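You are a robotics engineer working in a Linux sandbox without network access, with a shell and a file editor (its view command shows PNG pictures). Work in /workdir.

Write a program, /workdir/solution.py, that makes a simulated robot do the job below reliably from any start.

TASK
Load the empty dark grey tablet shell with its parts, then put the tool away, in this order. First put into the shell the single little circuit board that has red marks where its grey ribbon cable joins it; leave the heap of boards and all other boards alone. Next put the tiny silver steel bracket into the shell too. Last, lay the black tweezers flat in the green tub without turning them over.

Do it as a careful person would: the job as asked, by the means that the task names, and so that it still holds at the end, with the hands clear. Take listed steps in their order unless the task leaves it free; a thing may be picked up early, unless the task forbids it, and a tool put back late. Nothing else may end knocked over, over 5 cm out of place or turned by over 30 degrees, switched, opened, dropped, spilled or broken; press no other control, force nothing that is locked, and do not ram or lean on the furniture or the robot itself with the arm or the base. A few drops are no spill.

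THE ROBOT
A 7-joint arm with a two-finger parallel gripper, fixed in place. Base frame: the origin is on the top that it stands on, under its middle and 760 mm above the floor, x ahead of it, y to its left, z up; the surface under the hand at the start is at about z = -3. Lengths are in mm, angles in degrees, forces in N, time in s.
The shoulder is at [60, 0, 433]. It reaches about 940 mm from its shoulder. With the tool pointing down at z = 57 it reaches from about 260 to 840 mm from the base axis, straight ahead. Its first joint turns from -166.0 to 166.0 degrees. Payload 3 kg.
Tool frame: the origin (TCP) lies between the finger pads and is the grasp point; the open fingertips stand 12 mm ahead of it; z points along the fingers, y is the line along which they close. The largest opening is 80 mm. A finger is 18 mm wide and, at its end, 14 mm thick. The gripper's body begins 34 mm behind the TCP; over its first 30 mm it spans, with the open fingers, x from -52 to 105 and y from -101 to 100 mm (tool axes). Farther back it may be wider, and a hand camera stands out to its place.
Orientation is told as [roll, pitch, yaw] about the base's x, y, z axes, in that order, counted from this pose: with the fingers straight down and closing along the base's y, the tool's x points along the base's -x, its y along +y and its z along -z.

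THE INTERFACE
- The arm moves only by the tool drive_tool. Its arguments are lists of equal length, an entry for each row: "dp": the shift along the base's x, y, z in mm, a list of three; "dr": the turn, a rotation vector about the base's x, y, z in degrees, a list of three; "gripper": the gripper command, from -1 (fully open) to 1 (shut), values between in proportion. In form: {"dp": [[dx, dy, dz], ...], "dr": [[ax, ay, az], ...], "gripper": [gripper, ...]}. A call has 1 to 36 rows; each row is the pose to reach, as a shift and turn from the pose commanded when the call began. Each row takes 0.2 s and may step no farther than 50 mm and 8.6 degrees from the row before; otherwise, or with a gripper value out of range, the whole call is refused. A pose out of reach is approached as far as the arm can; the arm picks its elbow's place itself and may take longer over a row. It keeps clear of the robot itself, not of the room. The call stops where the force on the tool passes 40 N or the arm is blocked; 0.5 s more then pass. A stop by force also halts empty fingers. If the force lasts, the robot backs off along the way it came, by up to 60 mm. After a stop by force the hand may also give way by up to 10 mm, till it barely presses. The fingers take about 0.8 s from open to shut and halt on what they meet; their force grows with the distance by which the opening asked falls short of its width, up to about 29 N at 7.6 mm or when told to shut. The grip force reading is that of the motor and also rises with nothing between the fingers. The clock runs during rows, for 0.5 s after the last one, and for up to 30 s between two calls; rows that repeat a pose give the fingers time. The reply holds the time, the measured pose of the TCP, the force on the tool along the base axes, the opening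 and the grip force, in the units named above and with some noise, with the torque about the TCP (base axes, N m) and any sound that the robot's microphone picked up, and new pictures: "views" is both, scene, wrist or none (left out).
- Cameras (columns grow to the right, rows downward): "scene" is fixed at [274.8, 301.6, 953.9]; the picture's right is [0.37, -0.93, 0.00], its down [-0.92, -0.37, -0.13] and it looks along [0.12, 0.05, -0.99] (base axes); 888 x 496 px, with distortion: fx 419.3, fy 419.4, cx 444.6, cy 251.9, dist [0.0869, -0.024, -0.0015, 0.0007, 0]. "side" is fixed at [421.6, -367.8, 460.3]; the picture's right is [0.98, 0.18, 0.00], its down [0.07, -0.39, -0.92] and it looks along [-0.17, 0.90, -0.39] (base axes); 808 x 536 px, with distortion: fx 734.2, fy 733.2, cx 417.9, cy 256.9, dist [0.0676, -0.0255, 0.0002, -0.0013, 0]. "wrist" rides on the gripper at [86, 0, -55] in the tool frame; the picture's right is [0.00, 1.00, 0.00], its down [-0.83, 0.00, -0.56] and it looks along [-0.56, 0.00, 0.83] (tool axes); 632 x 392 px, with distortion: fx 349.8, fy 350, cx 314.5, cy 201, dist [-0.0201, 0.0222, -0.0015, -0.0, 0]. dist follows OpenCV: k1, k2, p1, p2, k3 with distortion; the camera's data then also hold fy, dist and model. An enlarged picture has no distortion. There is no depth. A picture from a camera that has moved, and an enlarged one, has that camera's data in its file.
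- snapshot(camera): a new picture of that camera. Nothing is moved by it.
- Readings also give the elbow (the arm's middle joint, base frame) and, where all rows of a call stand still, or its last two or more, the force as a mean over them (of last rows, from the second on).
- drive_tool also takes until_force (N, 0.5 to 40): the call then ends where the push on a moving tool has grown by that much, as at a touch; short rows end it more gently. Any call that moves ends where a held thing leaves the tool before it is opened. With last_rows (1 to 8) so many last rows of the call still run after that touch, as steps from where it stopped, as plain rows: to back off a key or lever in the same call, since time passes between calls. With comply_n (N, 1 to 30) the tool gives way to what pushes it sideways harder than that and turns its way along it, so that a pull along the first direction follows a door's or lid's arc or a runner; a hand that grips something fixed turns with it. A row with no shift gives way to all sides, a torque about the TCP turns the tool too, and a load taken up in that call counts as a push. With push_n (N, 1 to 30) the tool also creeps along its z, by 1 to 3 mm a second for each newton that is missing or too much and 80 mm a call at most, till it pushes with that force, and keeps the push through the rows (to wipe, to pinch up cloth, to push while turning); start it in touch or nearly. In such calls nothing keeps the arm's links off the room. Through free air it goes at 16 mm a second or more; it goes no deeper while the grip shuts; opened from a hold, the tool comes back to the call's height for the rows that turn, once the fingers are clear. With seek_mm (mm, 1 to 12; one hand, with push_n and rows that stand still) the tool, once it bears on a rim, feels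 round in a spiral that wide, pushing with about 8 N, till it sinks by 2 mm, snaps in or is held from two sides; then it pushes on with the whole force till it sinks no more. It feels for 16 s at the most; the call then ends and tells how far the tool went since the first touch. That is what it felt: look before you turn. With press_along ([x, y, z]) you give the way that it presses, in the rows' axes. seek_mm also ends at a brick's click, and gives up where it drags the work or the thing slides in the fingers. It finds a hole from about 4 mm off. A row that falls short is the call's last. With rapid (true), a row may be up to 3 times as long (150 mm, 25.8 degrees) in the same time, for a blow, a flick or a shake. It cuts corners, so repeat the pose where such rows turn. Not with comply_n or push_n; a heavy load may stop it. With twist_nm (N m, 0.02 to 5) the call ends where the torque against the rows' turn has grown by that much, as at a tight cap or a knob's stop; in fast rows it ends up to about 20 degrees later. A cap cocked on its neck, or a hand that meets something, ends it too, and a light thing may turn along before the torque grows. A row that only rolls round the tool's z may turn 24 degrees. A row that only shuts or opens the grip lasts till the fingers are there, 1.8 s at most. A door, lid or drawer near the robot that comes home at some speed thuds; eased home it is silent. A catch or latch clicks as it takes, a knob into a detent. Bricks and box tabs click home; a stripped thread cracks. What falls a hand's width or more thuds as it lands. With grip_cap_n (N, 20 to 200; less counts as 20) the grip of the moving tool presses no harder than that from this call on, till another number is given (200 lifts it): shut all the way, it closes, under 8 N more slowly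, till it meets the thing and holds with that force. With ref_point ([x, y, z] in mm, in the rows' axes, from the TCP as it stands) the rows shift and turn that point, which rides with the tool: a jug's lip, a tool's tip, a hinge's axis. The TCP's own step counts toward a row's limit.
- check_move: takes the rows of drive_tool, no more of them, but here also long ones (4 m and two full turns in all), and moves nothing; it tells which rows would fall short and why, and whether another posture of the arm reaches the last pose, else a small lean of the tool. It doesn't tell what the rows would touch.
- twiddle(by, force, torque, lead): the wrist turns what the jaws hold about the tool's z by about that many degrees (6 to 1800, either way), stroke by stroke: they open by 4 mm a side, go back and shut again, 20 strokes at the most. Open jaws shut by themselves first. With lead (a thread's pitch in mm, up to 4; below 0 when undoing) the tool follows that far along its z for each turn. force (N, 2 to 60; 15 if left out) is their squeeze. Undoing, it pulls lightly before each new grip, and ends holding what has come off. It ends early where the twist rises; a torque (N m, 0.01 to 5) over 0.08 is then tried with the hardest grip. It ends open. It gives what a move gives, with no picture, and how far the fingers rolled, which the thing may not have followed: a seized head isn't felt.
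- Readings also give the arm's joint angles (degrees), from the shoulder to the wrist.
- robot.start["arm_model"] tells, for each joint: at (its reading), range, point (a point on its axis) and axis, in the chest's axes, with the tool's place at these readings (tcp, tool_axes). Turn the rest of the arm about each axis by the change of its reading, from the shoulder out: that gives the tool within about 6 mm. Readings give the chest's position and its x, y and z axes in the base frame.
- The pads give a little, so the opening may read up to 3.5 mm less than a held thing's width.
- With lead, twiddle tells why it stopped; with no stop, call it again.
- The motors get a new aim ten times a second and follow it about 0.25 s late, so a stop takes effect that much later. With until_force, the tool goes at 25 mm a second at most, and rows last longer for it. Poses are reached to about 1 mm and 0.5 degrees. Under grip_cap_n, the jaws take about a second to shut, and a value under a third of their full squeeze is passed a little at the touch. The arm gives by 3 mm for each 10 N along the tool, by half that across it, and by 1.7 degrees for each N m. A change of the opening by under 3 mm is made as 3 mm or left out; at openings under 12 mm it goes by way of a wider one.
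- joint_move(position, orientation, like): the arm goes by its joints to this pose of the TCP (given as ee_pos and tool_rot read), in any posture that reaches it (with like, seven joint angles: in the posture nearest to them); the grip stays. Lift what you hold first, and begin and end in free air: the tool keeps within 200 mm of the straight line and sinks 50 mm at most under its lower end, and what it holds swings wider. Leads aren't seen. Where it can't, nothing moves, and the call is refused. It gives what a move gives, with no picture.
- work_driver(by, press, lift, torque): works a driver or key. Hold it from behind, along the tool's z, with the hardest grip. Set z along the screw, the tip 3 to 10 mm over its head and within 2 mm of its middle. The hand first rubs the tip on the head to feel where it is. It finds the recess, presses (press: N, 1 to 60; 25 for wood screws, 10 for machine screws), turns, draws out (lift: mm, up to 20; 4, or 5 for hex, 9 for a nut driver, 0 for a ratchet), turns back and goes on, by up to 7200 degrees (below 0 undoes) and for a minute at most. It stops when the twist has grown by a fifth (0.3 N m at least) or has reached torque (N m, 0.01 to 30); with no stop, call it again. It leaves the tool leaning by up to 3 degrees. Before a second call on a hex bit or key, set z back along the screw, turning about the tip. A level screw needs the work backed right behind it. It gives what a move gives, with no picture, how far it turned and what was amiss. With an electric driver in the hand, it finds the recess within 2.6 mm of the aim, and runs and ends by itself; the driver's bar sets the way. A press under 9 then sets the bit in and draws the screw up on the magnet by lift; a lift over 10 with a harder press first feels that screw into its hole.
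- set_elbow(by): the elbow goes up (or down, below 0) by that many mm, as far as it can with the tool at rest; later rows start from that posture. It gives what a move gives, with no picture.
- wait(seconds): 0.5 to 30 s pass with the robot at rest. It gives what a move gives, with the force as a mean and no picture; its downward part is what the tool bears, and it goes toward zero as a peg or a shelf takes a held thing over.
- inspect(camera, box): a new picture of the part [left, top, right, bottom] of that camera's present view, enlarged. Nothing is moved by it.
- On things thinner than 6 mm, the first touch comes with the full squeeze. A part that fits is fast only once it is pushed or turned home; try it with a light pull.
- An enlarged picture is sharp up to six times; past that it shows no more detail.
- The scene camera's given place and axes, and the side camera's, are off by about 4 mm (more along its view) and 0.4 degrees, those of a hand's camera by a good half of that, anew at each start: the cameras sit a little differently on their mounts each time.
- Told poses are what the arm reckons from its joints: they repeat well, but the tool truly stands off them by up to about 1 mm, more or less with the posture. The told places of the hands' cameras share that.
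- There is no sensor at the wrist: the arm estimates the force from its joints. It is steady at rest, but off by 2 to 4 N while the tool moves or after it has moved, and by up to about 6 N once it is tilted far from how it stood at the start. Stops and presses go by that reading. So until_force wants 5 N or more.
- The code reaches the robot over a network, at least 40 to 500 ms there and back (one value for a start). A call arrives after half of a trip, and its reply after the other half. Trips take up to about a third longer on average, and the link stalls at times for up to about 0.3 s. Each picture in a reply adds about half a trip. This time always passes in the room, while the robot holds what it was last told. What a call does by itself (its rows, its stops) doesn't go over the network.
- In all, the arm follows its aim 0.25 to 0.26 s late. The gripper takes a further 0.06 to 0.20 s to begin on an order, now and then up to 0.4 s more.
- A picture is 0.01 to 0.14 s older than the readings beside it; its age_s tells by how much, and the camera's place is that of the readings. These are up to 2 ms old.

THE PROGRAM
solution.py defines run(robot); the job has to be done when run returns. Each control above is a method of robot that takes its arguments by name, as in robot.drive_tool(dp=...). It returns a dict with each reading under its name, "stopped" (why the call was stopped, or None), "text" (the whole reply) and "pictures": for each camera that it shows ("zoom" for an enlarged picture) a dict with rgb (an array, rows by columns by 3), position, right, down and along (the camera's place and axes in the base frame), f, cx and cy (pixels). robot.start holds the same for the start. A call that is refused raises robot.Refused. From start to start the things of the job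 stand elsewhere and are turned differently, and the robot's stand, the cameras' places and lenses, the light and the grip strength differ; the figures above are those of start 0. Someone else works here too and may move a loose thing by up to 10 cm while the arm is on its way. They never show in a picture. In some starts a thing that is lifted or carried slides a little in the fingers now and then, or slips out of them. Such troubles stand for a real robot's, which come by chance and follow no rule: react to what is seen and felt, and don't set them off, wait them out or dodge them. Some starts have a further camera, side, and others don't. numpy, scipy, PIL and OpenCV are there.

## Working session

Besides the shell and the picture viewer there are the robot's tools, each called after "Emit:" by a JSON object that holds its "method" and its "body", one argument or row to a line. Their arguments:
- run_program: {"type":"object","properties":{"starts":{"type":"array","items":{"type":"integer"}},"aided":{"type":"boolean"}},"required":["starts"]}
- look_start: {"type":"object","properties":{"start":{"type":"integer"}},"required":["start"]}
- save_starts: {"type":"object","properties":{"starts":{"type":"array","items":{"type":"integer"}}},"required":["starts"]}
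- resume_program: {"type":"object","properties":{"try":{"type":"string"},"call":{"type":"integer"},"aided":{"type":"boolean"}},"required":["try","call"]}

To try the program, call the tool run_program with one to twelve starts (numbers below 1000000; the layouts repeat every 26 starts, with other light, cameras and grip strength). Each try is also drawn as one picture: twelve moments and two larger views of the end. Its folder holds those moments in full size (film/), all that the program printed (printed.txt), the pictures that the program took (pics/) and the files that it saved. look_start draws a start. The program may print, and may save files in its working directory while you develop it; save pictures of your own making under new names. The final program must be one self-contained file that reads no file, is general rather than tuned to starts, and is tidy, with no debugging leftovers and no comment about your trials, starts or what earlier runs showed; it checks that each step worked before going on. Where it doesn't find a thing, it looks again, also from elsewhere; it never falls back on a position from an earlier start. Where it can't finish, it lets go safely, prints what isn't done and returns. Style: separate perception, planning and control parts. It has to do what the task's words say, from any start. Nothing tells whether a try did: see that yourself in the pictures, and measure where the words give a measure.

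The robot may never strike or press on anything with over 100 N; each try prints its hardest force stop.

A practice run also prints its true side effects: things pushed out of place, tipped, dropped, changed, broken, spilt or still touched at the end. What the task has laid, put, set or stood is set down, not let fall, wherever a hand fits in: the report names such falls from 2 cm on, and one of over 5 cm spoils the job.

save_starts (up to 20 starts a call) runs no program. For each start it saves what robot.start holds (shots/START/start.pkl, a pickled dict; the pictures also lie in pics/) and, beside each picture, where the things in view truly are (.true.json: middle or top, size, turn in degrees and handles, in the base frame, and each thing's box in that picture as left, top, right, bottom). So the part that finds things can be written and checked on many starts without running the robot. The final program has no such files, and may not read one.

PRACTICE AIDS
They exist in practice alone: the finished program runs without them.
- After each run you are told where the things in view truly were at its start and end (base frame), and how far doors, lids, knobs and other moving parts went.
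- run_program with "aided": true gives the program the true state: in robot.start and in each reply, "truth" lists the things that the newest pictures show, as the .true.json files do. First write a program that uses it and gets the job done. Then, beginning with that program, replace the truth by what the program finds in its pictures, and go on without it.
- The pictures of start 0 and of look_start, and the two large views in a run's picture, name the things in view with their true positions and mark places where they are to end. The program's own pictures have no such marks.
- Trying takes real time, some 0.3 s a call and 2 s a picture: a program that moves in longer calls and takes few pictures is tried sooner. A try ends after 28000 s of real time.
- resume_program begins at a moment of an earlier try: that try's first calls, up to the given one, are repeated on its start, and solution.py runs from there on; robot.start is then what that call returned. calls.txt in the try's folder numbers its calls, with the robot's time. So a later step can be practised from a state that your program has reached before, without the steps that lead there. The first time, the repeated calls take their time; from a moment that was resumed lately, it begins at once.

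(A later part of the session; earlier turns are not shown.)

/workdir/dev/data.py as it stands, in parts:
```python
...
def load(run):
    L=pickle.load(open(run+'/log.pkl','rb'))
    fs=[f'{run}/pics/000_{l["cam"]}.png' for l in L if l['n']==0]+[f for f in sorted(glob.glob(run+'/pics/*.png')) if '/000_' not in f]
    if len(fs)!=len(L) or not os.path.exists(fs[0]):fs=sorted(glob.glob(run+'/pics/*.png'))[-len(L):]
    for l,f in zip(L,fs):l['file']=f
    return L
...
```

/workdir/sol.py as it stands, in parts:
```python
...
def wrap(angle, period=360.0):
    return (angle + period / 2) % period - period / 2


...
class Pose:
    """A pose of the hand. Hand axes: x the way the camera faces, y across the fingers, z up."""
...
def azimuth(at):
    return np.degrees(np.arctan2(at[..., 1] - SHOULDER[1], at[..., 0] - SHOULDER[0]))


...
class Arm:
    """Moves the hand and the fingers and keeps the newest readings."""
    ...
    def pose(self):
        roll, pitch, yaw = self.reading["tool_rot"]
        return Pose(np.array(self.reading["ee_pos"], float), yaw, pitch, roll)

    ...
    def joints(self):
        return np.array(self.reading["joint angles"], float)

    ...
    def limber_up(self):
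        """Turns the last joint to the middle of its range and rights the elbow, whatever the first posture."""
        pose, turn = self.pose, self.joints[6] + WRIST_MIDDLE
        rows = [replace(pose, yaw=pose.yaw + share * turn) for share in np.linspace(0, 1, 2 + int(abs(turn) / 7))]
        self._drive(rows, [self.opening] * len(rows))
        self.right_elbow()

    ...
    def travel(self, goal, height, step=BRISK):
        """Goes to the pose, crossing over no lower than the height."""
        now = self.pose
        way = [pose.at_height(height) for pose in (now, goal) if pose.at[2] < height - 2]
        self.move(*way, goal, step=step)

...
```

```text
truly, at the start (base frame, mm): returned board middle [170.0, 720.0, 34.0], turned 0.0 degrees; tablet shell middle [173.0, 486.0, 5.0], turned -2.0 degrees; steel bracket middle [151.0, 685.0, 34.0], turned -14.0 degrees; tweezers middle [479.0, 513.0, 4.0], turned 162.0 degrees; green pass tub inside top [330.0, 500.0, 2.0], turned -180.0 degrees; foam sheet middle [117.0, 429.0, 0.0], its own corners [[214.0, 582.0, 1.0], [27.0, 561.0, 1.0], [21.0, 276.0, -2.0], [208.0, 297.0, -2.0]], 100% lying open; wrist strap middle [-9.0, 572.0, 11.0], its own corners [[14.0, 595.0, 1.0], [16.0, 593.0, 1.0], [16.0, 593.0, 22.0], [13.0, 595.0, 22.0]], 17% lying open; strap snap middle [19.0, 598.0, 11.0], turned 44.0 degrees; charging board middle [-83.0, 481.0, 1.0], turned 142.0 degrees; charging board middle [-105.0, 477.0, 13.0], turned 128.0 degrees; charging board middle [-112.0, 531.0, 17.0], turned 133.0 degrees; charging board middle [-120.0, 506.0, 19.0], turned 126.0 degrees; charging board middle [-93.0, 522.0, 2.0], turned 125.0 degrees; charging board middle [-104.0, 493.0, 5.0], turned 132.0 degrees;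 charging board middle [-108.0, 522.0, 9.0], turned 129.0 degrees; sponge middle [170.0, 700.0, 16.0]
truly, at the end (base frame, mm): returned board middle [153.0, 514.0, 5.0], turned -62.0 degrees; tablet shell middle [173.0, 486.0, 5.0], turned -2.0 degrees; steel bracket middle [151.0, 450.0, 5.0], turned -61.0 degrees; tweezers middle [331.0, 499.0, 6.0], turned -90.0 degrees; green pass tub inside top [330.0, 500.0, 2.0], turned -180.0 degrees; ribbon cable middle [174.0, 473.0, 4.0], turned to 0.6 degrees (shut 0.0, open 120.0); foam sheet middle [117.0, 429.0, 0.0], its own corners [[214.0, 582.0, 1.0], [27.0, 561.0, 1.0], [21.0, 276.0, -2.0], [208.0, 297.0, -2.0]], 100% lying open; ribbon cable middle [206.0, 415.0, 4.0], turned to -0.6 degrees (shut 0.0, open 120.0); green pass tub middle [330.0, 500.0, 18.0], turned -180.0 degrees; tweezer leg middle [328.0, 500.0, 6.0], turned to -0.0 degrees (shut 0.0, open 3.0); wrist strap middle [-9.0, 572.0, 11.0], its own corners [[14.0, 595.0, 1.0], [16.0, 593.0, 1.0], [16.0, 593.0, 22.0], [13.0, 595.0, 22.0]], 17% lying open; strap snap middle [19.0, 598.0, 11.0], turned 44.0 degrees; charging board middle [-83.0, 481.0, 1.0], turned 142.0 degrees; charging board middle [-105.0, 477.0, 13.0], turned 128.0 degrees; sponge middle [169.0, 699.0, 16.0]; charging board middle [-104.0, 493.0, 5.0], turned 132.0 degrees
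truly, parts that move: ribbon cable turns from 0 (shut) to 120 (open) degrees: 4.4 at the start, 3.4 to 4.4 on the way, 3.4 at the end; ribbon cable turns from 0 (shut) to 120 (open) degrees: 8.2 at the start, 8.2 to 9.5 on the way, 9.5 at the end; ribbon cable turns from 0 (shut) to 120 (open) degrees: -8.6 at the start, -8.6 to -8.6 on the way, -8.6 at the end; ribbon cable turns from 0 (shut) to 120 (open) degrees: 9.2 at the start, 9.2 to 9.4 on the way, 9.4 at the end; ribbon cable turns from 0 (shut) to 120 (open) degrees: 3 at the start, 3 to 3 on the way, 3 at the end; ribbon cable turns from 0 (shut) to 120 (open) degrees: 13.7 at the start, 13.7 to 13.7 on the way, 13.7 at the end; ribbon cable turns from 0 (shut) to 120 (open) degrees: 5.9 at the start, 5.9 to 5.9 on the way, 5.9 at the end; ribbon cable turns from 0 (shut) to 120 (open) degrees: 24 at the start, 24 to 24 on the way, 24 at the end
Done: board into the shell.
Done: bracket into the shell.
Done: tweezers into the tub.

start 577215: the program ran to its end; ended at 244 s after 90 calls; force stops 0; side effects: none; picture: runs/048_start577215/film.png
truly, at the start (base frame, mm): returned board middle [270.0, 720.0, 34.0], turned 0.0 degrees; tablet shell middle [256.0, 495.0, 5.0], turned 19.0 degrees; steel bracket middle [246.0, 702.0, 34.0], turned -90.0 degrees; tweezers middle [632.0, 568.0, 4.0], turned 8.0 degrees; green pass tub inside top [430.0, 500.0, 2.0], turned -180.0 degrees; foam sheet middle [217.0, 429.0, 0.0], its own corners [[314.0, 582.0, 1.0], [127.0, 561.0, 1.0], [121.0, 276.0, -2.0], [308.0, 297.0, -2.0]], 100% lying open; green pass tub middle [430.0, 500.0, 18.0], turned -180.0 degrees; strap snap middle [119.0, 598.0, 11.0], turned 44.0 degrees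; wrist strap middle [91.0, 572.0, 11.0], its own corners [[114.0, 595.0, 1.0], [116.0, 593.0, 1.0], [116.0, 593.0, 22.0], [113.0, 595.0, 22.0]], 17% lying open; sponge middle [270.0, 700.0, 16.0]; ribbon cable middle [316.0, 720.0, 31.0], turned to 4.4 degrees (shut 0.0, open 120.0); ribbon cable middle [381.0, 720.0, 21.0], turned to 8.2 degrees (shut 0.0, open 120.0); charging board middle [17.0, 481.0, 1.0], turned 142.0 degrees; charging board middle [-5.0, 477.0, 13.0], turned 128.0 degrees; charging board middle [7.0, 522.0, 2.0], turned 125.0 degrees; earth cord middle [103.0, 692.0, 2.0]
truly, at the end (base frame, mm): returned board middle [242.0, 537.0, 5.0], turned -51.0 degrees; tablet shell middle [256.0, 495.0, 5.0], turned 19.0 degrees; steel bracket middle [245.0, 466.0, 5.0], turned -71.0 degrees; tweezers middle [430.0, 495.0, 6.0], turned -90.0 degrees; green pass tub inside top [430.0, 500.0, 2.0], turned 180.0 degrees; foam sheet middle [217.0, 429.0, 0.0], its own corners [[314.0, 582.0, 1.0], [127.0, 561.0, 1.0], [121.0, 276.0, -2.0], [308.0, 297.0, -2.0]], 100% lying open; ribbon cable middle [271.0, 502.0, 4.0], turned to 0.6 degrees (shut 0.0, open 120.0); ribbon cable middle [313.0, 451.0, 6.0], turned to -4.1 degrees (shut 0.0, open 120.0); wrist strap middle [91.0, 572.0, 11.0], its own corners [[114.0, 595.0, 1.0], [116.0, 593.0, 1.0], [116.0, 593.0, 22.0], [113.0, 595.0, 22.0]], 17% lying open; strap snap middle [119.0, 598.0, 11.0], turned 44.0 degrees; tweezer leg middle [427.0, 496.0, 6.0], turned to -0.0 degrees (shut 0.0, open 3.0); green pass tub middle [430.0, 500.0, 18.0], turned 180.0 degrees; charging board middle [17.0, 481.0, 1.0], turned 142.0 degrees; charging board middle [-5.0, 477.0, 13.0], turned 128.0 degrees; sponge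 middle [270.0, 700.0, 16.0]; charging board middle [7.0, 522.0, 2.0], turned 125.0 degrees
truly, parts that move: ribbon cable turns from 0 (shut) to 120 (open) degrees: 4.4 at the start, 3.8 to 4.4 on the way, 3.8 at the end; ribbon cable turns from 0 (shut) to 120 (open) degrees: 8.2 at the start, 8.2 to 8.9 on the way, 8.9 at the end; ribbon cable turns from 0 (shut) to 120 (open) degrees: -8.6 at the start, -8.6 to -8.6 on the way, -8.6 at the end; ribbon cable turns from 0 (shut) to 120 (open) degrees: 9.1 at the start, 9.1 to 9.3 on the way, 9.3 at the end; ribbon cable turns from 0 (shut) to 120 (open) degrees: 14.2 at the start, 14.2 to 14.2 on the way, 14.2 at the end; ribbon cable turns from 0 (shut) to 120 (open) degrees: 6.4 at the start, 6.4 to 6.4 on the way, 6.4 at the end; ribbon cable turns from 0 (shut) to 120 (open) degrees: 24 at the start, 24 to 24 on the way, 24 at the end; ribbon cable turns from 0 (shut) to 120 (open) degrees: 8.9 at the start, 8.9 to 8.9 on the way, 8.9 at the end
Done: board into the shell.
Done: bracket into the shell.
Done: tweezers into the tub.

start 693147: the program ran to its end; ended at 214 s after 87 calls; force stops 0; side effects: none; picture: runs/048_start693147/film.png
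truly, at the start (base frame, mm): returned board middle [170.0, 720.0, 34.0], turned 0.0 degrees; tablet shell middle [121.0, 426.0, 6.0], turned -178.0 degrees; steel bracket middle [170.0, 665.0, 34.0], turned 180.0 degrees; tweezers middle [426.0, 543.0, 4.0], turned 104.0 degrees; green pass tub inside top [330.0, 500.0, 2.0], turned 180.0 degrees; foam sheet middle [118.0, 429.0, 0.0], its own corners [[214.0, 582.0, 1.0], [27.0, 561.0, 1.0], [21.0, 276.0, -2.0], [208.0, 297.0, -2.0]], 100% lying open; wrist strap middle [-8.0, 572.0, 11.0], its own corners [[14.0, 595.0, 1.0], [17.0, 593.0, 1.0], [16.0, 593.0, 22.0], [14.0, 595.0, 22.0]], 17% lying open; strap snap middle [19.0, 598.0, 11.0], turned 44.0 degrees; green pass tub middle [330.0, 500.0, 18.0], turned 180.0 degrees; charging board middle [-83.0, 481.0, 1.0], turned 142.0 degrees; charging board middle [-105.0, 477.0, 13.0], turned 128.0 degrees; charging board middle [-103.0, 493.0, 5.0], turned 132.0 degrees; charging board middle [-93.0, 522.0, 2.0], turned 125.0 degrees; charging board middle [-120.0, 506.0, 19.0], turned 126.0 degrees; charging board middle [-111.0, 531.0, 17.0], turned 133.0 degrees; charging board middle [-116.0, 499.0, 11.0], turned 122.0 degrees
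truly, at the end (base frame, mm): returned board middle [120.0, 467.0, 5.0], turned -68.0 degrees; tablet shell middle [121.0, 426.0, 5.0], turned -178.0 degrees; steel bracket middle [101.0, 404.0, 5.0], turned 132.0 degrees; tweezers middle [327.0, 499.0, 6.0], turned 90.0 degrees; green pass tub inside top [330.0, 500.0, 2.0], turned 180.0 degrees; ribbon cable middle [137.0, 425.0, 4.0], turned to 0.6 degrees (shut 0.0, open 120.0); ribbon cable middle [162.0, 364.0, 5.0], turned to -2.8 degrees (shut 0.0, open 120.0); foam sheet middle [118.0, 429.0, 0.0], its own corners [[214.0, 582.0, 1.0], [27.0, 561.0, 1.0], [21.0, 276.0, -2.0], [208.0, 297.0, -2.0]], 100% lying open; wrist strap middle [-8.0, 572.0, 11.0], its own corners [[14.0, 595.0, 1.0], [17.0, 593.0, 1.0], [16.0, 593.0, 22.0], [14.0, 595.0, 22.0]], 17% lying open; charging board middle [-83.0, 481.0, 1.0], turned 142.0 degrees; charging board middle [-105.0, 477.0, 13.0], turned 128.0 degrees; strap snap middle [19.0, 598.0, 11.0], turned 44.0 degrees; charging board middle [-114.0, 451.0, 3.0], turned 126.0 degrees; charging board middle [-103.0, 493.0, 5.0], turned 132.0 degrees; charging board middle [-125.0, 486.0, 15.0], turned 120.0 degrees; charging board middle [-93.0, 522.0, 2.0], turned 125.0 degrees
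truly, parts that move: ribbon cable turns from 0 (shut) to 120 (open) degrees: 4.4 at the start, 4 to 4.4 on the way, 4 at the end; ribbon cable turns from 0 (shut) to 120 (open) degrees: 8.2 at the start, 8.2 to 8.9 on the way, 8.9 at the end; tweezer leg turns from 0 (shut) to 3 (open) degrees: -0 at the start, -0 to 2.8 on the way, -0 at the end; ribbon cable turns from 0 (shut) to 120 (open) degrees: 3.5 at the start, 3.5 to 3.5 on the way, 3.5 at the end; ribbon cable turns from 0 (shut) to 120 (open) degrees: 9.2 at the start, 9.2 to 9.2 on the way, 9.2 at the end; ribbon cable turns from 0 (shut) to 120 (open) degrees: 14.3 at the start, 14.3 to 14.3 on the way, 14.3 at the end; ribbon cable turns from 0 (shut) to 120 (open) degrees: 5.3 at the start, 5.3 to 5.3 on the way, 5.3 at the end; ribbon cable turns from 0 (shut) to 120 (open) degrees: 24 at the start, 24 to 24 on the way, 24 at the end
Done: board into the shell.
Done: bracket into the shell.
Done: tweezers into the tub.

start 866025: the program ran to its end; ended at 241 s after 91 calls; force stops 0; side effects: none; picture: runs/048_start866025/film.png
truly, at the start (base frame, mm): returned board middle [346.0, 601.0, 34.0], turned -45.0 degrees; tablet shell middle [104.0, 428.0, 6.0], turned 137.0 degrees; steel bracket middle [342.0, 558.0, 34.0], turned 40.0 degrees; tweezers middle [481.0, 498.0, 4.0], turned -44.0 degrees; green pass tub inside top [304.0, 332.0, 2.0], turned 135.0 degrees; green pass tub middle [304.0, 332.0, 18.0], turned 135.0 degrees; ribbon cable middle [425.0, 523.0, 21.0], turned to 8.2 degrees (shut 0.0, open 120.0); ribbon cable middle [379.0, 569.0, 31.0], turned to 4.4 degrees (shut 0.0, open 120.0); tweezer leg middle [478.0, 497.0, 4.0], turned to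 -0.0 degrees (shut 0.0, open 3.0); emergency stop middle [484.0, 109.0, 86.0], slid to 0.0 (shut 0.0, open 6.0); sponge middle [332.0, 587.0, 16.0]; foam sheet middle [103.0, 432.0, 0.0], its own corners [[280.0, 472.0, 1.0], [133.0, 590.0, 1.0], [-73.0, 393.0, -2.0], [74.0, 275.0, -2.0]], 100% lying open; screw shaker middle [597.0, 336.0, 15.0], turned 155.0 degrees; strap snap middle [153.0, 622.0, 11.0], turned -1.0 degrees; belt stop button middle [546.0, 55.0, 62.0], slid to -0.0 (shut 0.0, open 4.0); belt speed dial middle [492.0, 18.0, 65.0], turned to 0.0 degrees (shut 0.0, open 90.0)
truly, at the end (base frame, mm): returned board middle [72.0, 395.0, 5.0], turned 26.0 degrees; tablet shell middle [104.0, 428.0, 5.0], turned 137.0 degrees; steel bracket middle [100.0, 455.0, 5.0], turned 57.0 degrees; tweezers middle [306.0, 329.0, 6.0], turned -135.0 degrees; green pass tub inside top [304.0, 332.0, 2.0], turned 135.0 degrees; ribbon cable middle [113.0, 415.0, 4.0], turned to 0.6 degrees (shut 0.0, open 120.0); foam sheet middle [103.0, 432.0, 0.0], its own corners [[280.0, 472.0, 1.0], [133.0, 590.0, 1.0], [-73.0, 393.0, -2.0], [74.0, 275.0, -2.0]], 100% lying open; ribbon cable middle [172.0, 444.0, 4.0], turned to -0.6 degrees (shut 0.0, open 120.0); wrist strap middle [115.0, 622.0, 11.0], its own corners [[148.0, 624.0, 1.0], [148.0, 620.0, 1.0], [148.0, 620.0, 22.0], [148.0, 624.0, 22.0]], 17% lying open; strap snap middle [153.0, 622.0, 11.0], turned -1.0 degrees; charging board middle [-1.0, 611.0, 1.0], turned 97.0 degrees; charging board middle [-20.0, 624.0, 13.0], turned 83.0 degrees; green pass tub middle [304.0, 332.0, 18.0], turned 135.0 degrees; charging board middle [-8.0, 634.0, 5.0], turned 87.0 degrees; tweezer leg middle [305.0, 333.0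, 6.0], turned to -0.0 degrees (shut 0.0, open 3.0); charging board middle [20.0, 647.0, 2.0], turned 80.0 degrees
truly, parts that move: ribbon cable turns from 0 (shut) to 120 (open) degrees: 8.2 at the start, 8.2 to 8.8 on the way, 8.8 at the end; ribbon cable turns from 0 (shut) to 120 (open) degrees: 4.4 at the start, 3.6 to 4.4 on the way, 3.6 at the end; tweezer leg turns from 0 (shut) to 3 (open) degrees: -0 at the start, -0 to 2.8 on the way, -0 at the end; emergency stop slides from 0 (shut) to 6 (open) mm: 0 at the start, 0 to 0 on the way, 0 at the end; belt stop button slides from 0 (shut) to 4 (open) mm: -0 at the start, -0 to -0 on the way, -0 at the end; belt speed dial turns from 0 (shut) to 90 (open) degrees: 0 at the start, 0 to 0 on the way, 0 at the end; ribbon cable turns from 0 (shut) to 120 (open) degrees: -0.9 at the start, -0.9 to -0.9 on the way, -0.9 at the end; ribbon cable turns from 0 (shut) to 120 (open) degrees: 8.9 at the start, 8.9 to 8.9 on the way, 8.9 at the end
Done: board into the shell.
Done: bracket into the shell.
Done: tweezers into the tub.

start 414213: the program ran to its end; ended at 283 s after 105 calls; force stops 0; side effects: none; picture: runs/048_start414213/film.png
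truly, at the start (base frame, mm): returned board middle [170.0, 720.0, 34.0], turned 0.0 degrees; tablet shell middle [173.0, 486.0, 5.0], turned -2.0 degrees; steel bracket middle [151.0, 685.0, 34.0], turned -14.0 degrees; tweezers middle [480.0, 513.0, 4.0], turned 162.0 degrees; green pass tub inside top [330.0, 500.0, 2.0], turned 180.0 degrees; green pass tub middle [330.0, 500.0, 18.0], turned 180.0 degrees; foam sheet middle [118.0, 429.0, 0.0], its own corners [[214.0, 582.0, 1.0], [27.0, 561.0, 1.0], [21.0, 276.0, -2.0], [208.0, 297.0, -2.0]], 100% lying open; tweezer leg middle [482.0, 515.0, 4.0], turned to -0.0 degrees (shut 0.0, open 3.0); emergency stop middle [615.0, 469.0, 86.0], slid to 0.0 (shut 0.0, open 6.0)
truly, at the end (base frame, mm): returned board middle [154.0, 514.0, 5.0], turned -62.0 degrees; tablet shell middle [173.0, 486.0, 5.0], turned -2.0 degrees; steel bracket middle [154.0, 450.0, 5.0], turned -52.0 degrees; tweezers middle [331.0, 499.0, 6.0], turned -90.0 degrees; green pass tub inside top [330.0, 500.0, 2.0], turned 180.0 degrees; ribbon cable middle [176.0, 474.0, 4.0], turned to 0.6 degrees (shut 0.0, open 120.0); foam sheet middle [118.0, 429.0, 0.0], its own corners [[214.0, 582.0, 1.0], [27.0, 561.0, 1.0], [21.0, 276.0, -2.0], [208.0, 297.0, -2.0]], 100% lying open; ribbon cable middle [208.0, 416.0, 4.0], turned to -0.6 degrees (shut 0.0, open 120.0); green pass tub middle [330.0, 500.0, 18.0], turned 180.0 degrees; tweezer leg middle [328.0, 501.0, 6.0], turned to -0.0 degrees (shut 0.0, open 3.0); wrist strap middle [-8.0, 572.0, 11.0], its own corners [[14.0, 595.0, 1.0], [17.0, 593.0, 1.0], [16.0, 593.0, 22.0], [14.0, 595.0, 22.0]], 17% lying open; strap snap middle [19.0, 598.0, 11.0], turned 44.0 degrees; charging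 board middle [-83.0, 481.0, 1.0], turned 142.0 degrees; charging board middle [-105.0, 477.0, 13.0], turned 128.0 degrees; sponge middle [170.0, 699.0, 16.0]; charging board middle [-103.0, 493.0, 5.0], turned 132.0 degrees
truly, parts that move: tweezer leg turns from 0 (shut) to 3 (open) degrees: -0 at the start, -0 to 2.8 on the way, -0 at the end; emergency stop slides from 0 (shut) to 6 (open) mm: 0 at the start, 0 to 0 on the way, 0 at the end; ribbon cable turns from 0 (shut) to 120 (open) degrees: 4.4 at the start, 3.7 to 4.4 on the way, 3.7 at the end; ribbon cable turns from 0 (shut) to 120 (open) degrees: 8.2 at the start, 8.2 to 9 on the way, 9 at the end; ribbon cable turns from 0 (shut) to 120 (open) degrees: -8.6 at the start, -8.6 to -8.6 on the way, -8.6 at the end; ribbon cable turns from 0 (shut) to 120 (open) degrees: 3.3 at the start, 3.3 to 3.3 on the way, 3.3 at the end; ribbon cable turns from 0 (shut) to 120 (open) degrees: 9.2 at the start, 9.2 to 9.2 on the way, 9.2 at the end; ribbon cable turns from 0 (shut) to 120 (open) degrees: 13.7 at the start, 13.7 to 13.7 on the way, 13.7 at the end
Another attempt for the board: it slipped
Done: board into the shell.
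Done: bracket into the shell.
Done: tweezers into the tub.

start 909091: the program ran to its end; ended at 211 s after 86 calls; force stops 0; side effects: none; picture: runs/048_start909091/film.png
truly, at the start (base frame, mm): returned board middle [-20.0, -780.0, 34.0], turned 90.0 degrees; tablet shell middle [274.0, -829.0, 6.0], turned -88.0 degrees; steel bracket middle [29.0, -784.0, 34.0], turned 61.0 degrees; tweezers middle [137.0, -482.0, 4.0], turned 157.0 degrees; green pass tub inside top [200.0, -620.0, 2.0], turned -90.0 degrees; emergency stop middle [231.0, -335.0, 86.0], slid to 0.0 (shut 0.0, open 6.0); belt stop button middle [225.0, -253.0, 62.0], slid to -0.0 (shut 0.0, open 4.0); belt speed dial middle [289.0, -265.0, 65.0], turned to 0.0 degrees (shut 0.0, open 90.0); belt start button middle [225.0, -203.0, 62.0], slid to -0.0 (shut 0.0, open 4.0); tweezer leg middle [140.0, -480.0, 4.0], turned to -0.0 degrees (shut 0.0, open 3.0); belt mains switch middle [289.0, -203.0, 65.0], turned to 90.0 degrees (shut 0.0, open 90.0); screw shaker middle [-10.0, -415.0, 15.0], turned -70.0 degrees; green pass tub middle [200.0, -620.0, 18.0], turned -90.0 degrees; test button middle [217.0, -65.0, 57.0], slid to -0.0 (shut 0.0, open 4.0); tester power switch middle [278.0, -65.0, 60.0], turned to 0.0 degrees (shut 0.0, open 90.0); ribbon cable middle [477.0, -324.0, 3.0], turned to -0.6 degrees (shut 0.0, open 120.0)
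truly, at the end (base frame, mm): returned board middle [319.0, -801.0, 5.0], turned -169.0 degrees; tablet shell middle [274.0, -829.0, 5.0], turned -88.0 degrees; steel bracket middle [263.0, -784.0, 3.0], turned -1.0 degrees; tweezers middle [199.0, -617.0, 6.0], turned -180.0 degrees; green pass tub inside top [200.0, -618.0, 2.0], turned -89.0 degrees; ribbon cable middle [273.0, -809.0, 4.0], turned to 0.6 degrees (shut 0.0, open 120.0); ribbon cable middle [209.0, -822.0, 4.0], turned to -0.6 degrees (shut 0.0, open 120.0); foam sheet middle [271.0, -833.0, 0.0], its own corners [[118.0, -736.0, 1.0], [139.0, -923.0, 1.0], [424.0, -929.0, -2.0], [403.0, -742.0, -2.0]], 100% lying open; green pass tub middle [200.0, -618.0, 18.0], turned -89.0 degrees; tweezer leg middle [200.0, -614.0, 6.0], turned to -0.0 degrees (shut 0.0, open 3.0); strap snap middle [102.0, -931.0, 11.0], turned 134.0 degrees; wrist strap middle [128.0, -959.0, 11.0], its own corners [[104.0, -936.0, 1.0], [107.0, -934.0, 1.0], [107.0, -934.0, 22.0], [104.0, -937.0, 22.0]], 17% lying open; sponge middle [0.0, -780.0, 16.0]; charging board middle [219.0, -1033.0, 1.0], turned -128.0 degrees; charging board middle [223.0, -1056.0, 13.0], turned -142.0 degrees; charging board middle [178.0, -1043.0, 2.0], turned -145.0 degrees
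truly, parts that move: emergency stop slides from 0 (shut) to 6 (open) mm: 0 at the start, 0 to 0 on the way, 0 at the end; belt stop button slides from 0 (shut) to 4 (open) mm: -0 at the start, -0 to -0 on the way, -0 at the end; belt speed dial turns from 0 (shut) to 90 (open) degrees: 0 at the start, 0 to 0 on the way, 0 at the end; belt start button slides from 0 (shut) to 4 (open) mm: -0 at the start, -0 to -0 on the way, -0 at the end; tweezer leg turns from 0 (shut) to 3 (open) degrees: -0 at the start, -0 to 2.8 on the way, -0 at the end; belt mains switch turns from 0 (shut) to 90 (open) degrees: 90 at the start, 90 to 90 on the way, 90 at the end; test button slides from 0 (shut) to 4 (open) mm: -0 at the start, -0 to -0 on the way, -0 at the end; tester power switch turns from 0 (shut) to 90 (open) degrees: 0 at the start, 0 to 0 on the way, 0 at the end
Done: board into the shell.
Done: bracket into the shell.
Done: tweezers into the tub.
```

```bash
cd /workdir && ls -d runs/*start48 && for d in runs/*start48; do echo == $d; tail -5 $d/printed.txt | cut -c1-220; head -8 $d/calls.txt | cut -c1-200; done
```

```text
runs/023_start48
runs/024_start48
runs/026_start48
runs/027_start48
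runs/028_start48
runs/029_start48
== runs/023_start48
CPU 16



                                                                                                                                                                                                                            
1 0.3 s snapshot
2 12.2 s drive_tool
3 13.3 s set_elbow
4 15.9 s drive_tool
5 17.1 s set_elbow
6 17.6 s snapshot
7 19.5 s drive_tool
8 20.6 s set_elbow
== runs/024_start48
as now REFUSED it found no way there; nothing moved
canon REFUSED it found no way there; nothing moved
Pose(at=array([192.83557272, 438.26714427, 270.        ]), yaw=np.float64(33.7), pitch=np.float64(0.0), roll=np.float64(0.0))
view REFUSED it found no way there; nothing moved
view any REFUSED it found no way there; nothing moved
1 0.3 s snapshot
2 13.4 s drive_tool
3 14.5 s set_elbow
== runs/026_start48
elbow [-29.4, 327.6, 294.5] [0.1, -0.1, 0.0] [ 36. -72.  75. 159.  70.  78.  56.] [-225.1, -107.1, 550.9] []
as now REFUSED
step [-29.4, 327.6, 294.5] [0.1, -0.1, 0.0] [ 36. -72.  75. 159.  70.  78.  56.] [-225.1, -107.1, 550.9] ["w 1 (row 1: the arm would meet the robot's body; short by 15.0 mm and 0.0 degrees)"]
elbow [-29.4, 327.6, 294.5] [0.1, -0.1, 0.0] [ 36. -72.  75. 159.  70.  78.  56.] [-225.1, -107.1, 550.9] []
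as now REFUSED
1 0.2 s check_move
2 0.5 s check_move
3 0.8 s check_move
4 1.1 s check_move
5 1.4 s check_move
6 1.7 s check_move
7 2.0 s check_move
8 2.3 s check_move
== runs/027_start48
150 ['12 body', '11 body', '14 body', '8 body', '14 body', '18 body', '10 body']
300 ['12 body', '7 body', '9 body', '7 body', '13 body', '10 body', '9 body']
450 ['8 body', '6 body', '4 body', '6 body', '9 body', '8 body', '7 body']
600 ['6 body', '5 body', '4 body', '5 body', '7 body', '7 body', '6 body']
would fall short: row 6, 7, 8, 9, 10, 11, 12, 13, 14, 15, 16, 17, 18, 19, 20, 21, 22, 23, 24, 25 (row 6: the arm would meet the robot's body; short by 44.0 mm and 0.0 degrees; no clear posture reaches the last pose from 
1 0.2 s check_move
2 0.5 s check_move
3 0.8 s check_move
4 1.1 s check_move
5 1.4 s check_move
6 1.7 s check_move
7 2.0 s check_move
8 2.3 s check_move
== runs/028_start48
160 350 600 BODY; short by 402.0 mm and 154.0 degrees; another posture of the arm reaches the last pose)
160 500 300 BODY; short by 356.0 mm and 154.0 degrees; another posture of the arm reaches the last pose)
160 500 600 BODY; short by 463.0 mm and 155.0 degrees; another posture of the arm reaches the last pose)
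160 700 300 BODY; short by 509.0 mm and 154.0 degrees; another posture of the arm reaches the last pose)
160 700 600 BODY; short by 588.0 mm and 154.0 degrees; NOPOST;  [5.0, 14.0, 0.0] )
1 0.2 s check_move
2 0.5 s check_move
3 0.8 s check_move
4 1.1 s check_move
5 1.4 s check_move
6 1.7 s check_move
7 1.9 s check_move
8 2.3 s check_move
== runs/029_start48
70 550 450 it found no way there; nothing moved
40 400 320 it found no way there; nothing moved
40 400 450 it found no way there; nothing moved
40 550 320 it found no way there; nothing moved
40 550 450 it found no way there; nothing moved
1 4.3 s drive_tool
2 5.5 s set_elbow
3 11.3 s drive_tool
4 16.9 s drive_tool
```

```bash
cd /workdir && ls runs/048_start909091/pics | grep png | tr '\n' ' '; echo; ls runs/048_start233/pics | grep png | tr '\n' ' '; echo; cat runs/048_start909091/calls.txt | sed -n 20,55p | tr '\n' ';'; cat dev/show.py
```

```text
000_scene.png 000_side.png 000_wrist.png 001_scene.png 005_wrist.png 008_wrist.png 011_wrist.png 025_wrist.png 034_wrist.png 036_wrist.png 039_wrist.png 041_wrist.png 044_wrist.png 056_wrist.png 066_wrist.png 068_wrist.png 069_scene.png 072_wrist.png 074_wrist.png 077_wrist.png 087_wrist.png 096_wrist.png 098_wrist.png 101_wrist.png 103_wrist.png 105_wrist.png 108_wrist.png 
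000_scene.png 000_side.png 000_wrist.png 001_scene.png 005_wrist.png 008_wrist.png 011_wrist.png 024_wrist.png 034_wrist.png 037_wrist.png 040_wrist.png 042_wrist.png 046_wrist.png 064_wrist.png 066_wrist.png 067_scene.png 070_wrist.png 072_wrist.png 075_wrist.png 077_wrist.png 080_wrist.png 082_wrist.png 085_wrist.png 087_wrist.png 090_wrist.png 092_wrist.png 095_wrist.png 097_wrist.png 100_wrist.png 111_wrist.png 120_wrist.png 122_wrist.png 124_wrist.png 126_wrist.png 129_wrist.png 131_wrist.png 
20 63.5 s drive_tool;21 65.2 s drive_tool;22 66.8 s drive_tool;23 68.0 s drive_tool;24 75.5 s drive_tool;25 75.6 s snapshot;26 78.1 s drive_tool;27 78.2 s snapshot;28 83.2 s drive_tool;29 83.3 s snapshot;30 86.1 s drive_tool;31 86.2 s snapshot;32 94.9 s drive_tool;33 95.0 s snapshot;34 97.6 s drive_tool;35 100.2 s drive_tool;36 101.0 s drive_tool;37 103.0 s drive_tool;38 104.5 s drive_tool;39 106.3 s drive_tool;40 109.0 s drive_tool;41 113.6 s drive_tool;42 113.9 s snapshot;43 116.4 s drive_tool;44 118.4 s drive_tool;45 119.2 s drive_tool;46 121.0 s drive_tool;47 122.8 s drive_tool;48 123.8 s drive_tool;49 128.2 s drive_tool;50 128.3 s snapshot;51 130.5 s drive_tool;52 130.6 s snapshot;53 134.0 s snapshot;54 142.0 s drive_tool;55 142.1 s snapshot;import sys;sys.path.insert(0,'dev')
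from ds import *
# usage: show.py cols scale run:n run:n ...
ims=[];labs=[]
for a in sys.argv[3:]:
    r,ns=a.split(':');run=glob.glob('runs/%03d_start%s'%(int(r.split('s')[0]),r.split('s')[1]))[0]
    for l,P,T in items(run,None,('wrist','scene')):
        if str(l['n']) in ns.split(',') and not(l['n']==0 and l['cam']=='wrist'):
            im=cv2.imread(l['file'])
            for k,x,y,yaw,z,s in l.get('found',[]):
                t=Thing(k,np.array([x,y]),yaw,z);px=P.project(np.c_[t.to_base(corners(SIZE[k][0]/2+2,SIZE[k][1]/2+2)),np.full(4,z+PATTERNS[k].height)]).astype(np.int32)
                cv2.polylines(im,[px],True,(0,255,255),1);cv2.putText(im,'%.2f'%s,tuple(map(int,px[0])),0,.4,(0,255,255),1)
            ims.append(im if im.shape[1]==632 else cv2.resize(im,(632,353),interpolation=cv2.INTER_AREA));labs.append(l['name'])
mont(ims,int(sys.argv[1]),'v/a.png',float(sys.argv[2]),labs)
```

```bash
cd /workdir && python3 - <<'E'
import cv2,numpy as np
fs=['048_start909091/pics/%s_wrist.png'%n for n in ('041','044','056','068')]+['048_start233/pics/%s_wrist.png'%n for n in ('066','131')]
ims=[]
for f in fs:
    im=cv2.imread('runs/'+f); cv2.putText(im,f,(5,15),0,.5,(0,255,255),1); ims.append(im)
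cv2.imwrite('v/a.png',np.vstack([np.hstack(ims[i:i+2]) for i in (0,2,4)]))
E
```

```text
(no output)
```

View /workdir/v/a.png

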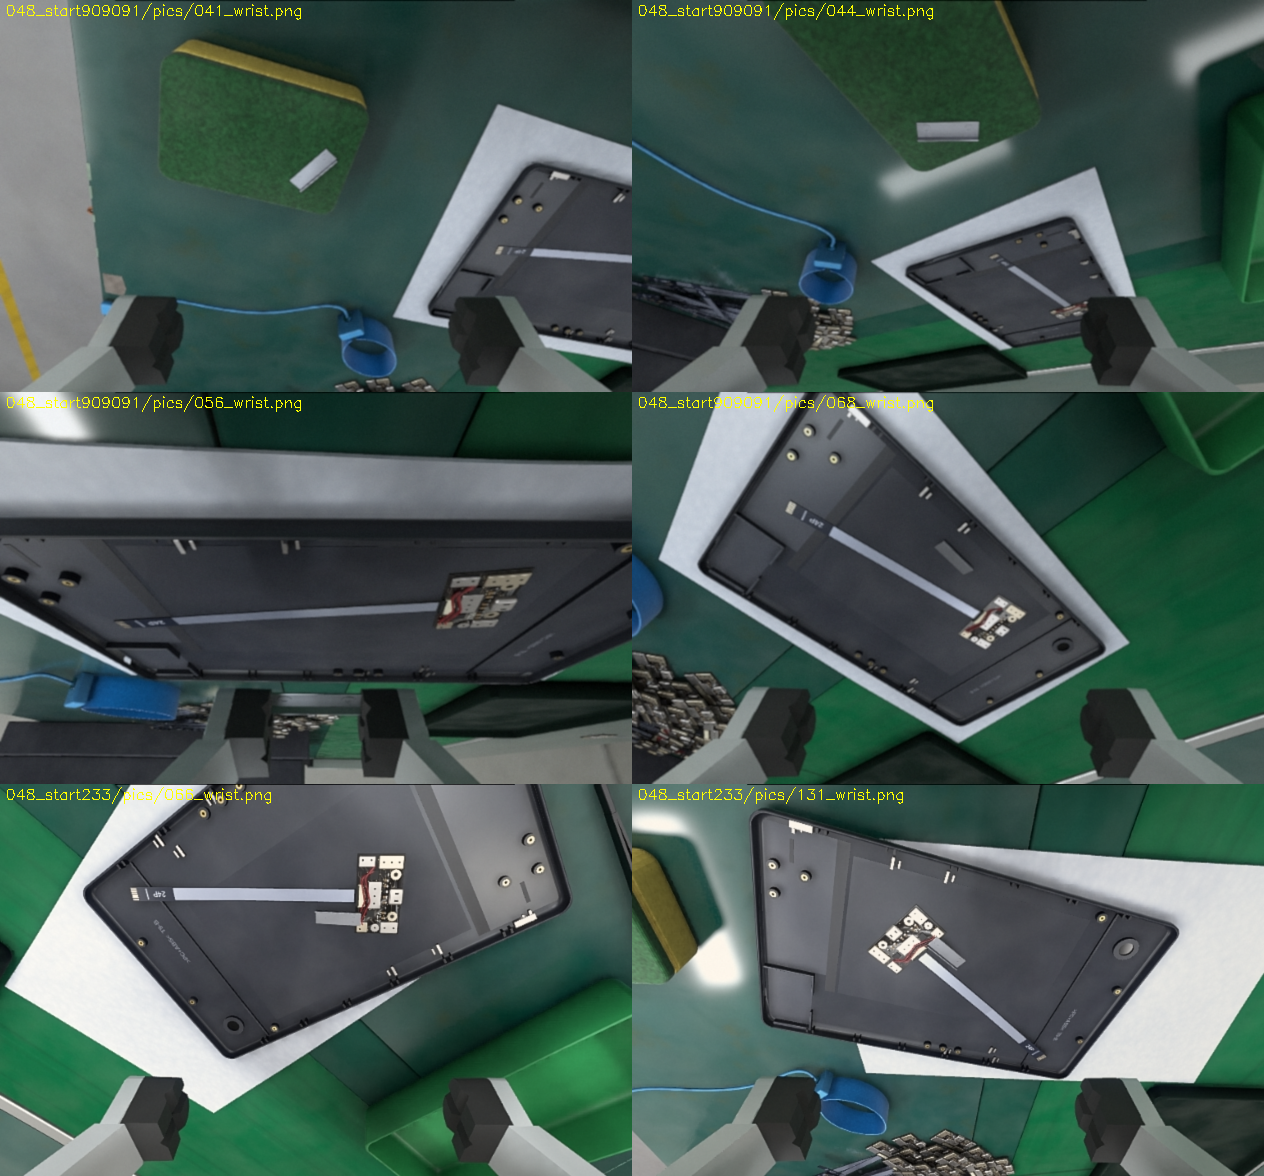

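Emit:
{"method": "run_program", "body": {
  "starts": [48],
  "aided": true
}}

```text
start 48: the program ran to its end; ended at 27 s after 17 calls; force stops 0; side effects: none; picture: runs/049_start48/film.png
truly, at the start (base frame, mm): returned board middle [270.0, 720.0, 34.0], turned 0.0 degrees; tablet shell middle [272.0, 493.0, 5.0], turned 169.0 degrees; steel bracket middle [256.0, 679.0, 34.0], turned 72.0 degrees; tweezers middle [615.0, 543.0, 4.0], turned -145.0 degrees; green pass tub inside top [430.0, 500.0, 2.0], turned 180.0 degrees; face-down charging board middle [-77.0, 423.0, 2.0], turned 97.0 degrees; face-down charging board middle [-88.0, 441.0, 8.0], turned 90.0 degrees; charging board middle [-37.0, 423.0, 3.0], turned 112.0 degrees; charging board middle [-36.0, 447.0, 10.0], turned 116.0 degrees; face-down charging board middle [-53.0, 444.0, 5.0], turned 109.0 degrees; belt tray middle [-18.0, 233.0, 4.0], turned 180.0 degrees; charging board middle [-77.0, 457.0, 7.0], turned 96.0 degrees; charging board middle [-105.0, 447.0, 3.0], turned 84.0 degrees; charging board middle [-80.0, 477.0, 14.0], turned 87.0 degrees; charging board middle [-56.0, 476.0, 14.0], turned 105.0 degrees; face-down charging board middle [-96.0, 482.0, 15.0], turned 83.0 degrees
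truly, at the end (base frame, mm): returned board middle [270.0, 720.0, 34.0], turned 0.0 degrees; tablet shell middle [272.0, 493.0, 5.0], turned 169.0 degrees; steel bracket middle [256.0, 679.0, 34.0], turned 72.0 degrees; tweezers middle [615.0, 543.0, 4.0], turned -145.0 degrees; green pass tub inside top [430.0, 500.0, 2.0], turned 180.0 degrees; charging board middle [-37.0, 423.0, 3.0], turned 112.0 degrees; charging board middle [-36.0, 447.0, 10.0], turned 116.0 degrees; face-down charging board middle [-77.0, 423.0, 2.0], turned 97.0 degrees; face-down charging board middle [-53.0, 444.0, 5.0], turned 109.0 degrees; face-down charging board middle [-88.0, 441.0, 8.0], turned 90.0 degrees; charging board middle [-77.0, 457.0, 7.0], turned 96.0 degrees; charging board middle [-56.0, 476.0, 14.0], turned 105.0 degrees; charging board middle [-14.0, 451.0, 3.0], turned 126.0 degrees; charging board middle [-33.0, 466.0, 5.0], turned 122.0 degrees; charging board middle [-80.0, 477.0, 14.0], turned 87.0 degrees; charging board middle [-5.0, 477.0, 13.0], turned 128.0 degrees
Another attempt for the board: the arm fell short
Another attempt for the board: the arm fell short
Another attempt for the board: the arm fell short
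Another attempt for the board: the arm fell short
Another attempt for the board: the arm fell short
Another attempt for the board: the arm fell short
Another attempt for the board: the arm fell short
Another attempt for the board: the arm fell short
Another attempt for the board: the arm fell short
Another attempt for the board: the arm fell short
Another attempt for the board: the arm fell short
Another attempt for the board: the arm fell short
Stopping: too many attempts for the board.
NOT DONE: board into the shell.
NOT DONE: bracket into the shell.
NOT DONE: tweezers into the tub.
```

View /workdir/runs/049_start48/film.png

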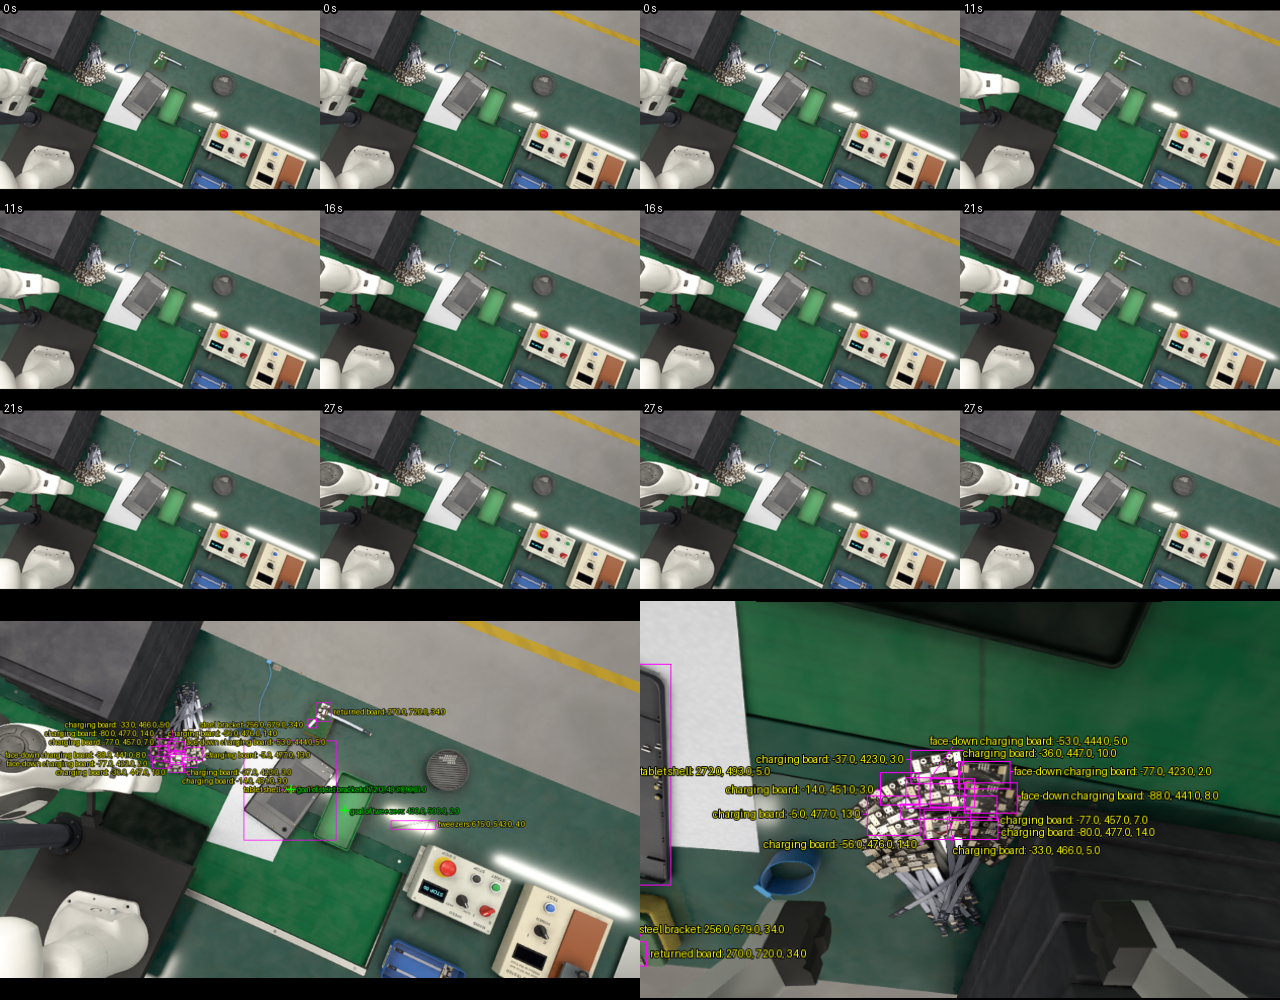

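```bash
cd /workdir && python3 - <<'E'
import pickle,glob,numpy as np
rows=[]
for p in glob.glob('shots/*/start.pkl'):
    s=pickle.load(open(p,'rb'))
    rows.append((s['elbow'][0],p.split('/')[1],np.round(s['joint angles']).tolist(),s['elbow'],s['ee_pos']))
for r in sorted(rows)[:6]: print(r[1:])
print(len(rows))
E
```

```text
('48', [47.0, -52.0, 72.0, 158.0, 58.0, 61.0, 71.0], [-155.1, -115.9, 650.0], [-74.5, 327.5, 294.9])
('1015', [-125.0, 8.0, -6.0, 145.0, 2.0, 28.0, -132.0], [-17.0, -98.0, 734.9], [-240.2, -352.1, 224.9])
('13', [130.0, 15.0, -24.0, 128.0, 10.0, 38.0, 98.0], [-13.0, 141.0, 718.9], [-84.2, 525.7, 262.1])
('1006', [52.0, -16.0, 48.0, 147.0, 17.0, 45.0, 87.0], [-9.1, 11.9, 751.9], [-11.5, 425.9, 326.7])
('1', [-125.0, 2.0, -3.0, 146.0, 0.0, 31.0, -129.0], [1.9, -75.1, 745.9], [-222.1, -354.7, 253.2])
('8', [63.0, -16.0, 36.0, 159.0, 16.0, 35.0, 84.0], [6.9, 2.2, 754.9], [23.1, 376.1, 280.1])
46
```

```bash
cd /workdir && cp sol.py final_v1.py && cp -r src src_bak6 && python3 - <<'E'
import pickle,numpy as np,glob
s=pickle.load(open('shots/48/start.pkl','rb'))
print(s['arm_model']); print([k for k in s]); print(s['chest position'],s['chest axes'],s['pictures']['scene']['position'])
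for p in sorted(glob.glob('shots/*/start.pkl'))[:14]:
    s=pickle.load(open(p,'rb')); c=np.array(s['pictures']['scene']['position']); e=s['ee_pos']
    print(p.split('/')[1], c.round(), round(np.degrees(np.arctan2(c[1],c[0]-60))), round(np.degrees(np.arctan2(e[1],e[0]-60))), np.round(s['pictures']['side']['position']) if 'side' in s['pictures'] else '')
E
```

```text
{'at': [47.17, -51.53, 71.46, 158.23, 58.02, 60.83, 70.93], 'range': [[-164.0, 164.0], [-99.0, 99.0], [-164.0, 164.0], [6.0, 174.0], [-164.0, 164.0], [-33.0, 179.0], [-209.0, 119.0]], 'point': [[60.0, 0.0, 0.0], [60.0, 0.0, 0.0], [-108.2, -181.4, 196.6], [-154.5, -116.3, 217.2], [-103.8, 243.9, 68.9], [-103.8, 243.9, 68.9], [-74.8, 327.2, -37.9]], 'axis': [[0.0, 0.0, 1.0], [-0.7333, 0.6799, 0.0], [-0.5323, -0.5741, 0.6221], [-0.6342, -0.2164, -0.7423], [0.2863, 0.8261, -0.4854], [-0.9451, 0.3268, -0.0013], [0.002, 0.0017, -1.0]], 'slides': [False, False, False, False, False, False, False], 'tcp': [-74.6, 327.4, -137.9], 'tool_axes': [[-1.0, 0.0, -0.002], [0.0, 1.0, 0.0017], [0.002, 0.0017, -1.0]]}
['stopped', 'text', 'time', 'ee_pos', 'tool_rot', 'wrist_force', 'wrist_torque', 'width', 'grasp_force', 'joint angles', 'elbow', 'chest position', 'chest axes', 'pictures', 'arm_model']
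[-0.1, -0.1, 432.9] [[1.0, -0.0004, 0.0], [0.0004, 1.0, 0.0], [0.0, 0.0, 1.0]] [ 388.6  430.8 1042. ]
0 [275. 302. 954.] 55 93 [ 422. -368.  460.]
1 [  99. -273. 1419.] -82 -128 [ 957. -371.  440.]
10 [260. 290. 938.] 55 21 [ 694. 1039.  324.]
1001 [-30. 663. 915.] 98 63 [813. -23. 459.]
1002 [368. 617. 978.] 63 71 [ 777. -182.  462.]
1003 [487. 676. 978.] 58 71 [-130. 1113.  372.]
1004 [444. 585. 911.] 57 36 [964. 745. 416.]
1005 [476. 217. 924.] 28 73 [ 759. -174.  397.]
1006 [102. 527. 969.] 85 100 [-509.  525.  331.]
1007 [765. 122. 929.] 10 -14 [ 257. -765.  395.]
1008 [ 554.  216. 1016.] 24 -23 [1342.  457.  365.]
1009 [219. 320. 978.] 64 90 [ 628. -222.  492.]
1010 [442. 597. 974.] 57 39 [-189. 1019.  402.]
1011 [ 223. -378.  972.] -67 -111 [ 807. -131.  304.]
```

```bash
cd /workdir && cp sol.py solution.py && cat >> solution.py <<'E'


def run(robot):
    arm = Arm(robot)
    model, first = robot.start["arm_model"], arm.pose
    def fk(joints):
        at, turn = np.array(model["tcp"]), first.turn
        for point, axis, change in reversed(list(zip(model["point"], model["axis"], np.subtract(joints, model["at"])))):
            step = Rotation.from_rotvec(np.multiply(axis, change), degrees=True)
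            at, turn = step.apply(at - point) + point, step * turn
        return at + robot.start["chest position"], turn.as_euler("xyz", degrees=True)
    arm.limber_up()
    arm.travel(Pose(np.array([272,493,220.]),60),220)
    print(arm.joints, arm.pose.at)
    cam = azimuth(np.array(robot.start["pictures"]["scene"]["position"]))
    side = cam - 70*np.sign(wrap(azimuth(arm.pose.at)-cam))
    q = arm.joints
    for goal in ([q[0],0,q[2],15,0,15,-45],[side,0,0,15,0,15,-45],[side,0,0,130,0,50,-45]):
        q = arm.joints
        for like in np.linspace(q, goal, 2+int(np.abs(goal-q).max()/25))[1:]:
            at, rpy = fk(like)
            try:
                arm.reading = robot.joint_move(position=at.tolist(), orientation=rpy.tolist(), like=like.tolist())
                print(like.round(), at.round(), '->', arm.joints.round(), arm.reading['stopped'])
            except robot.Refused as e:
                print(like.round(), at.round(), 'REFUSED', e)
E
```

```text
(no output)
```

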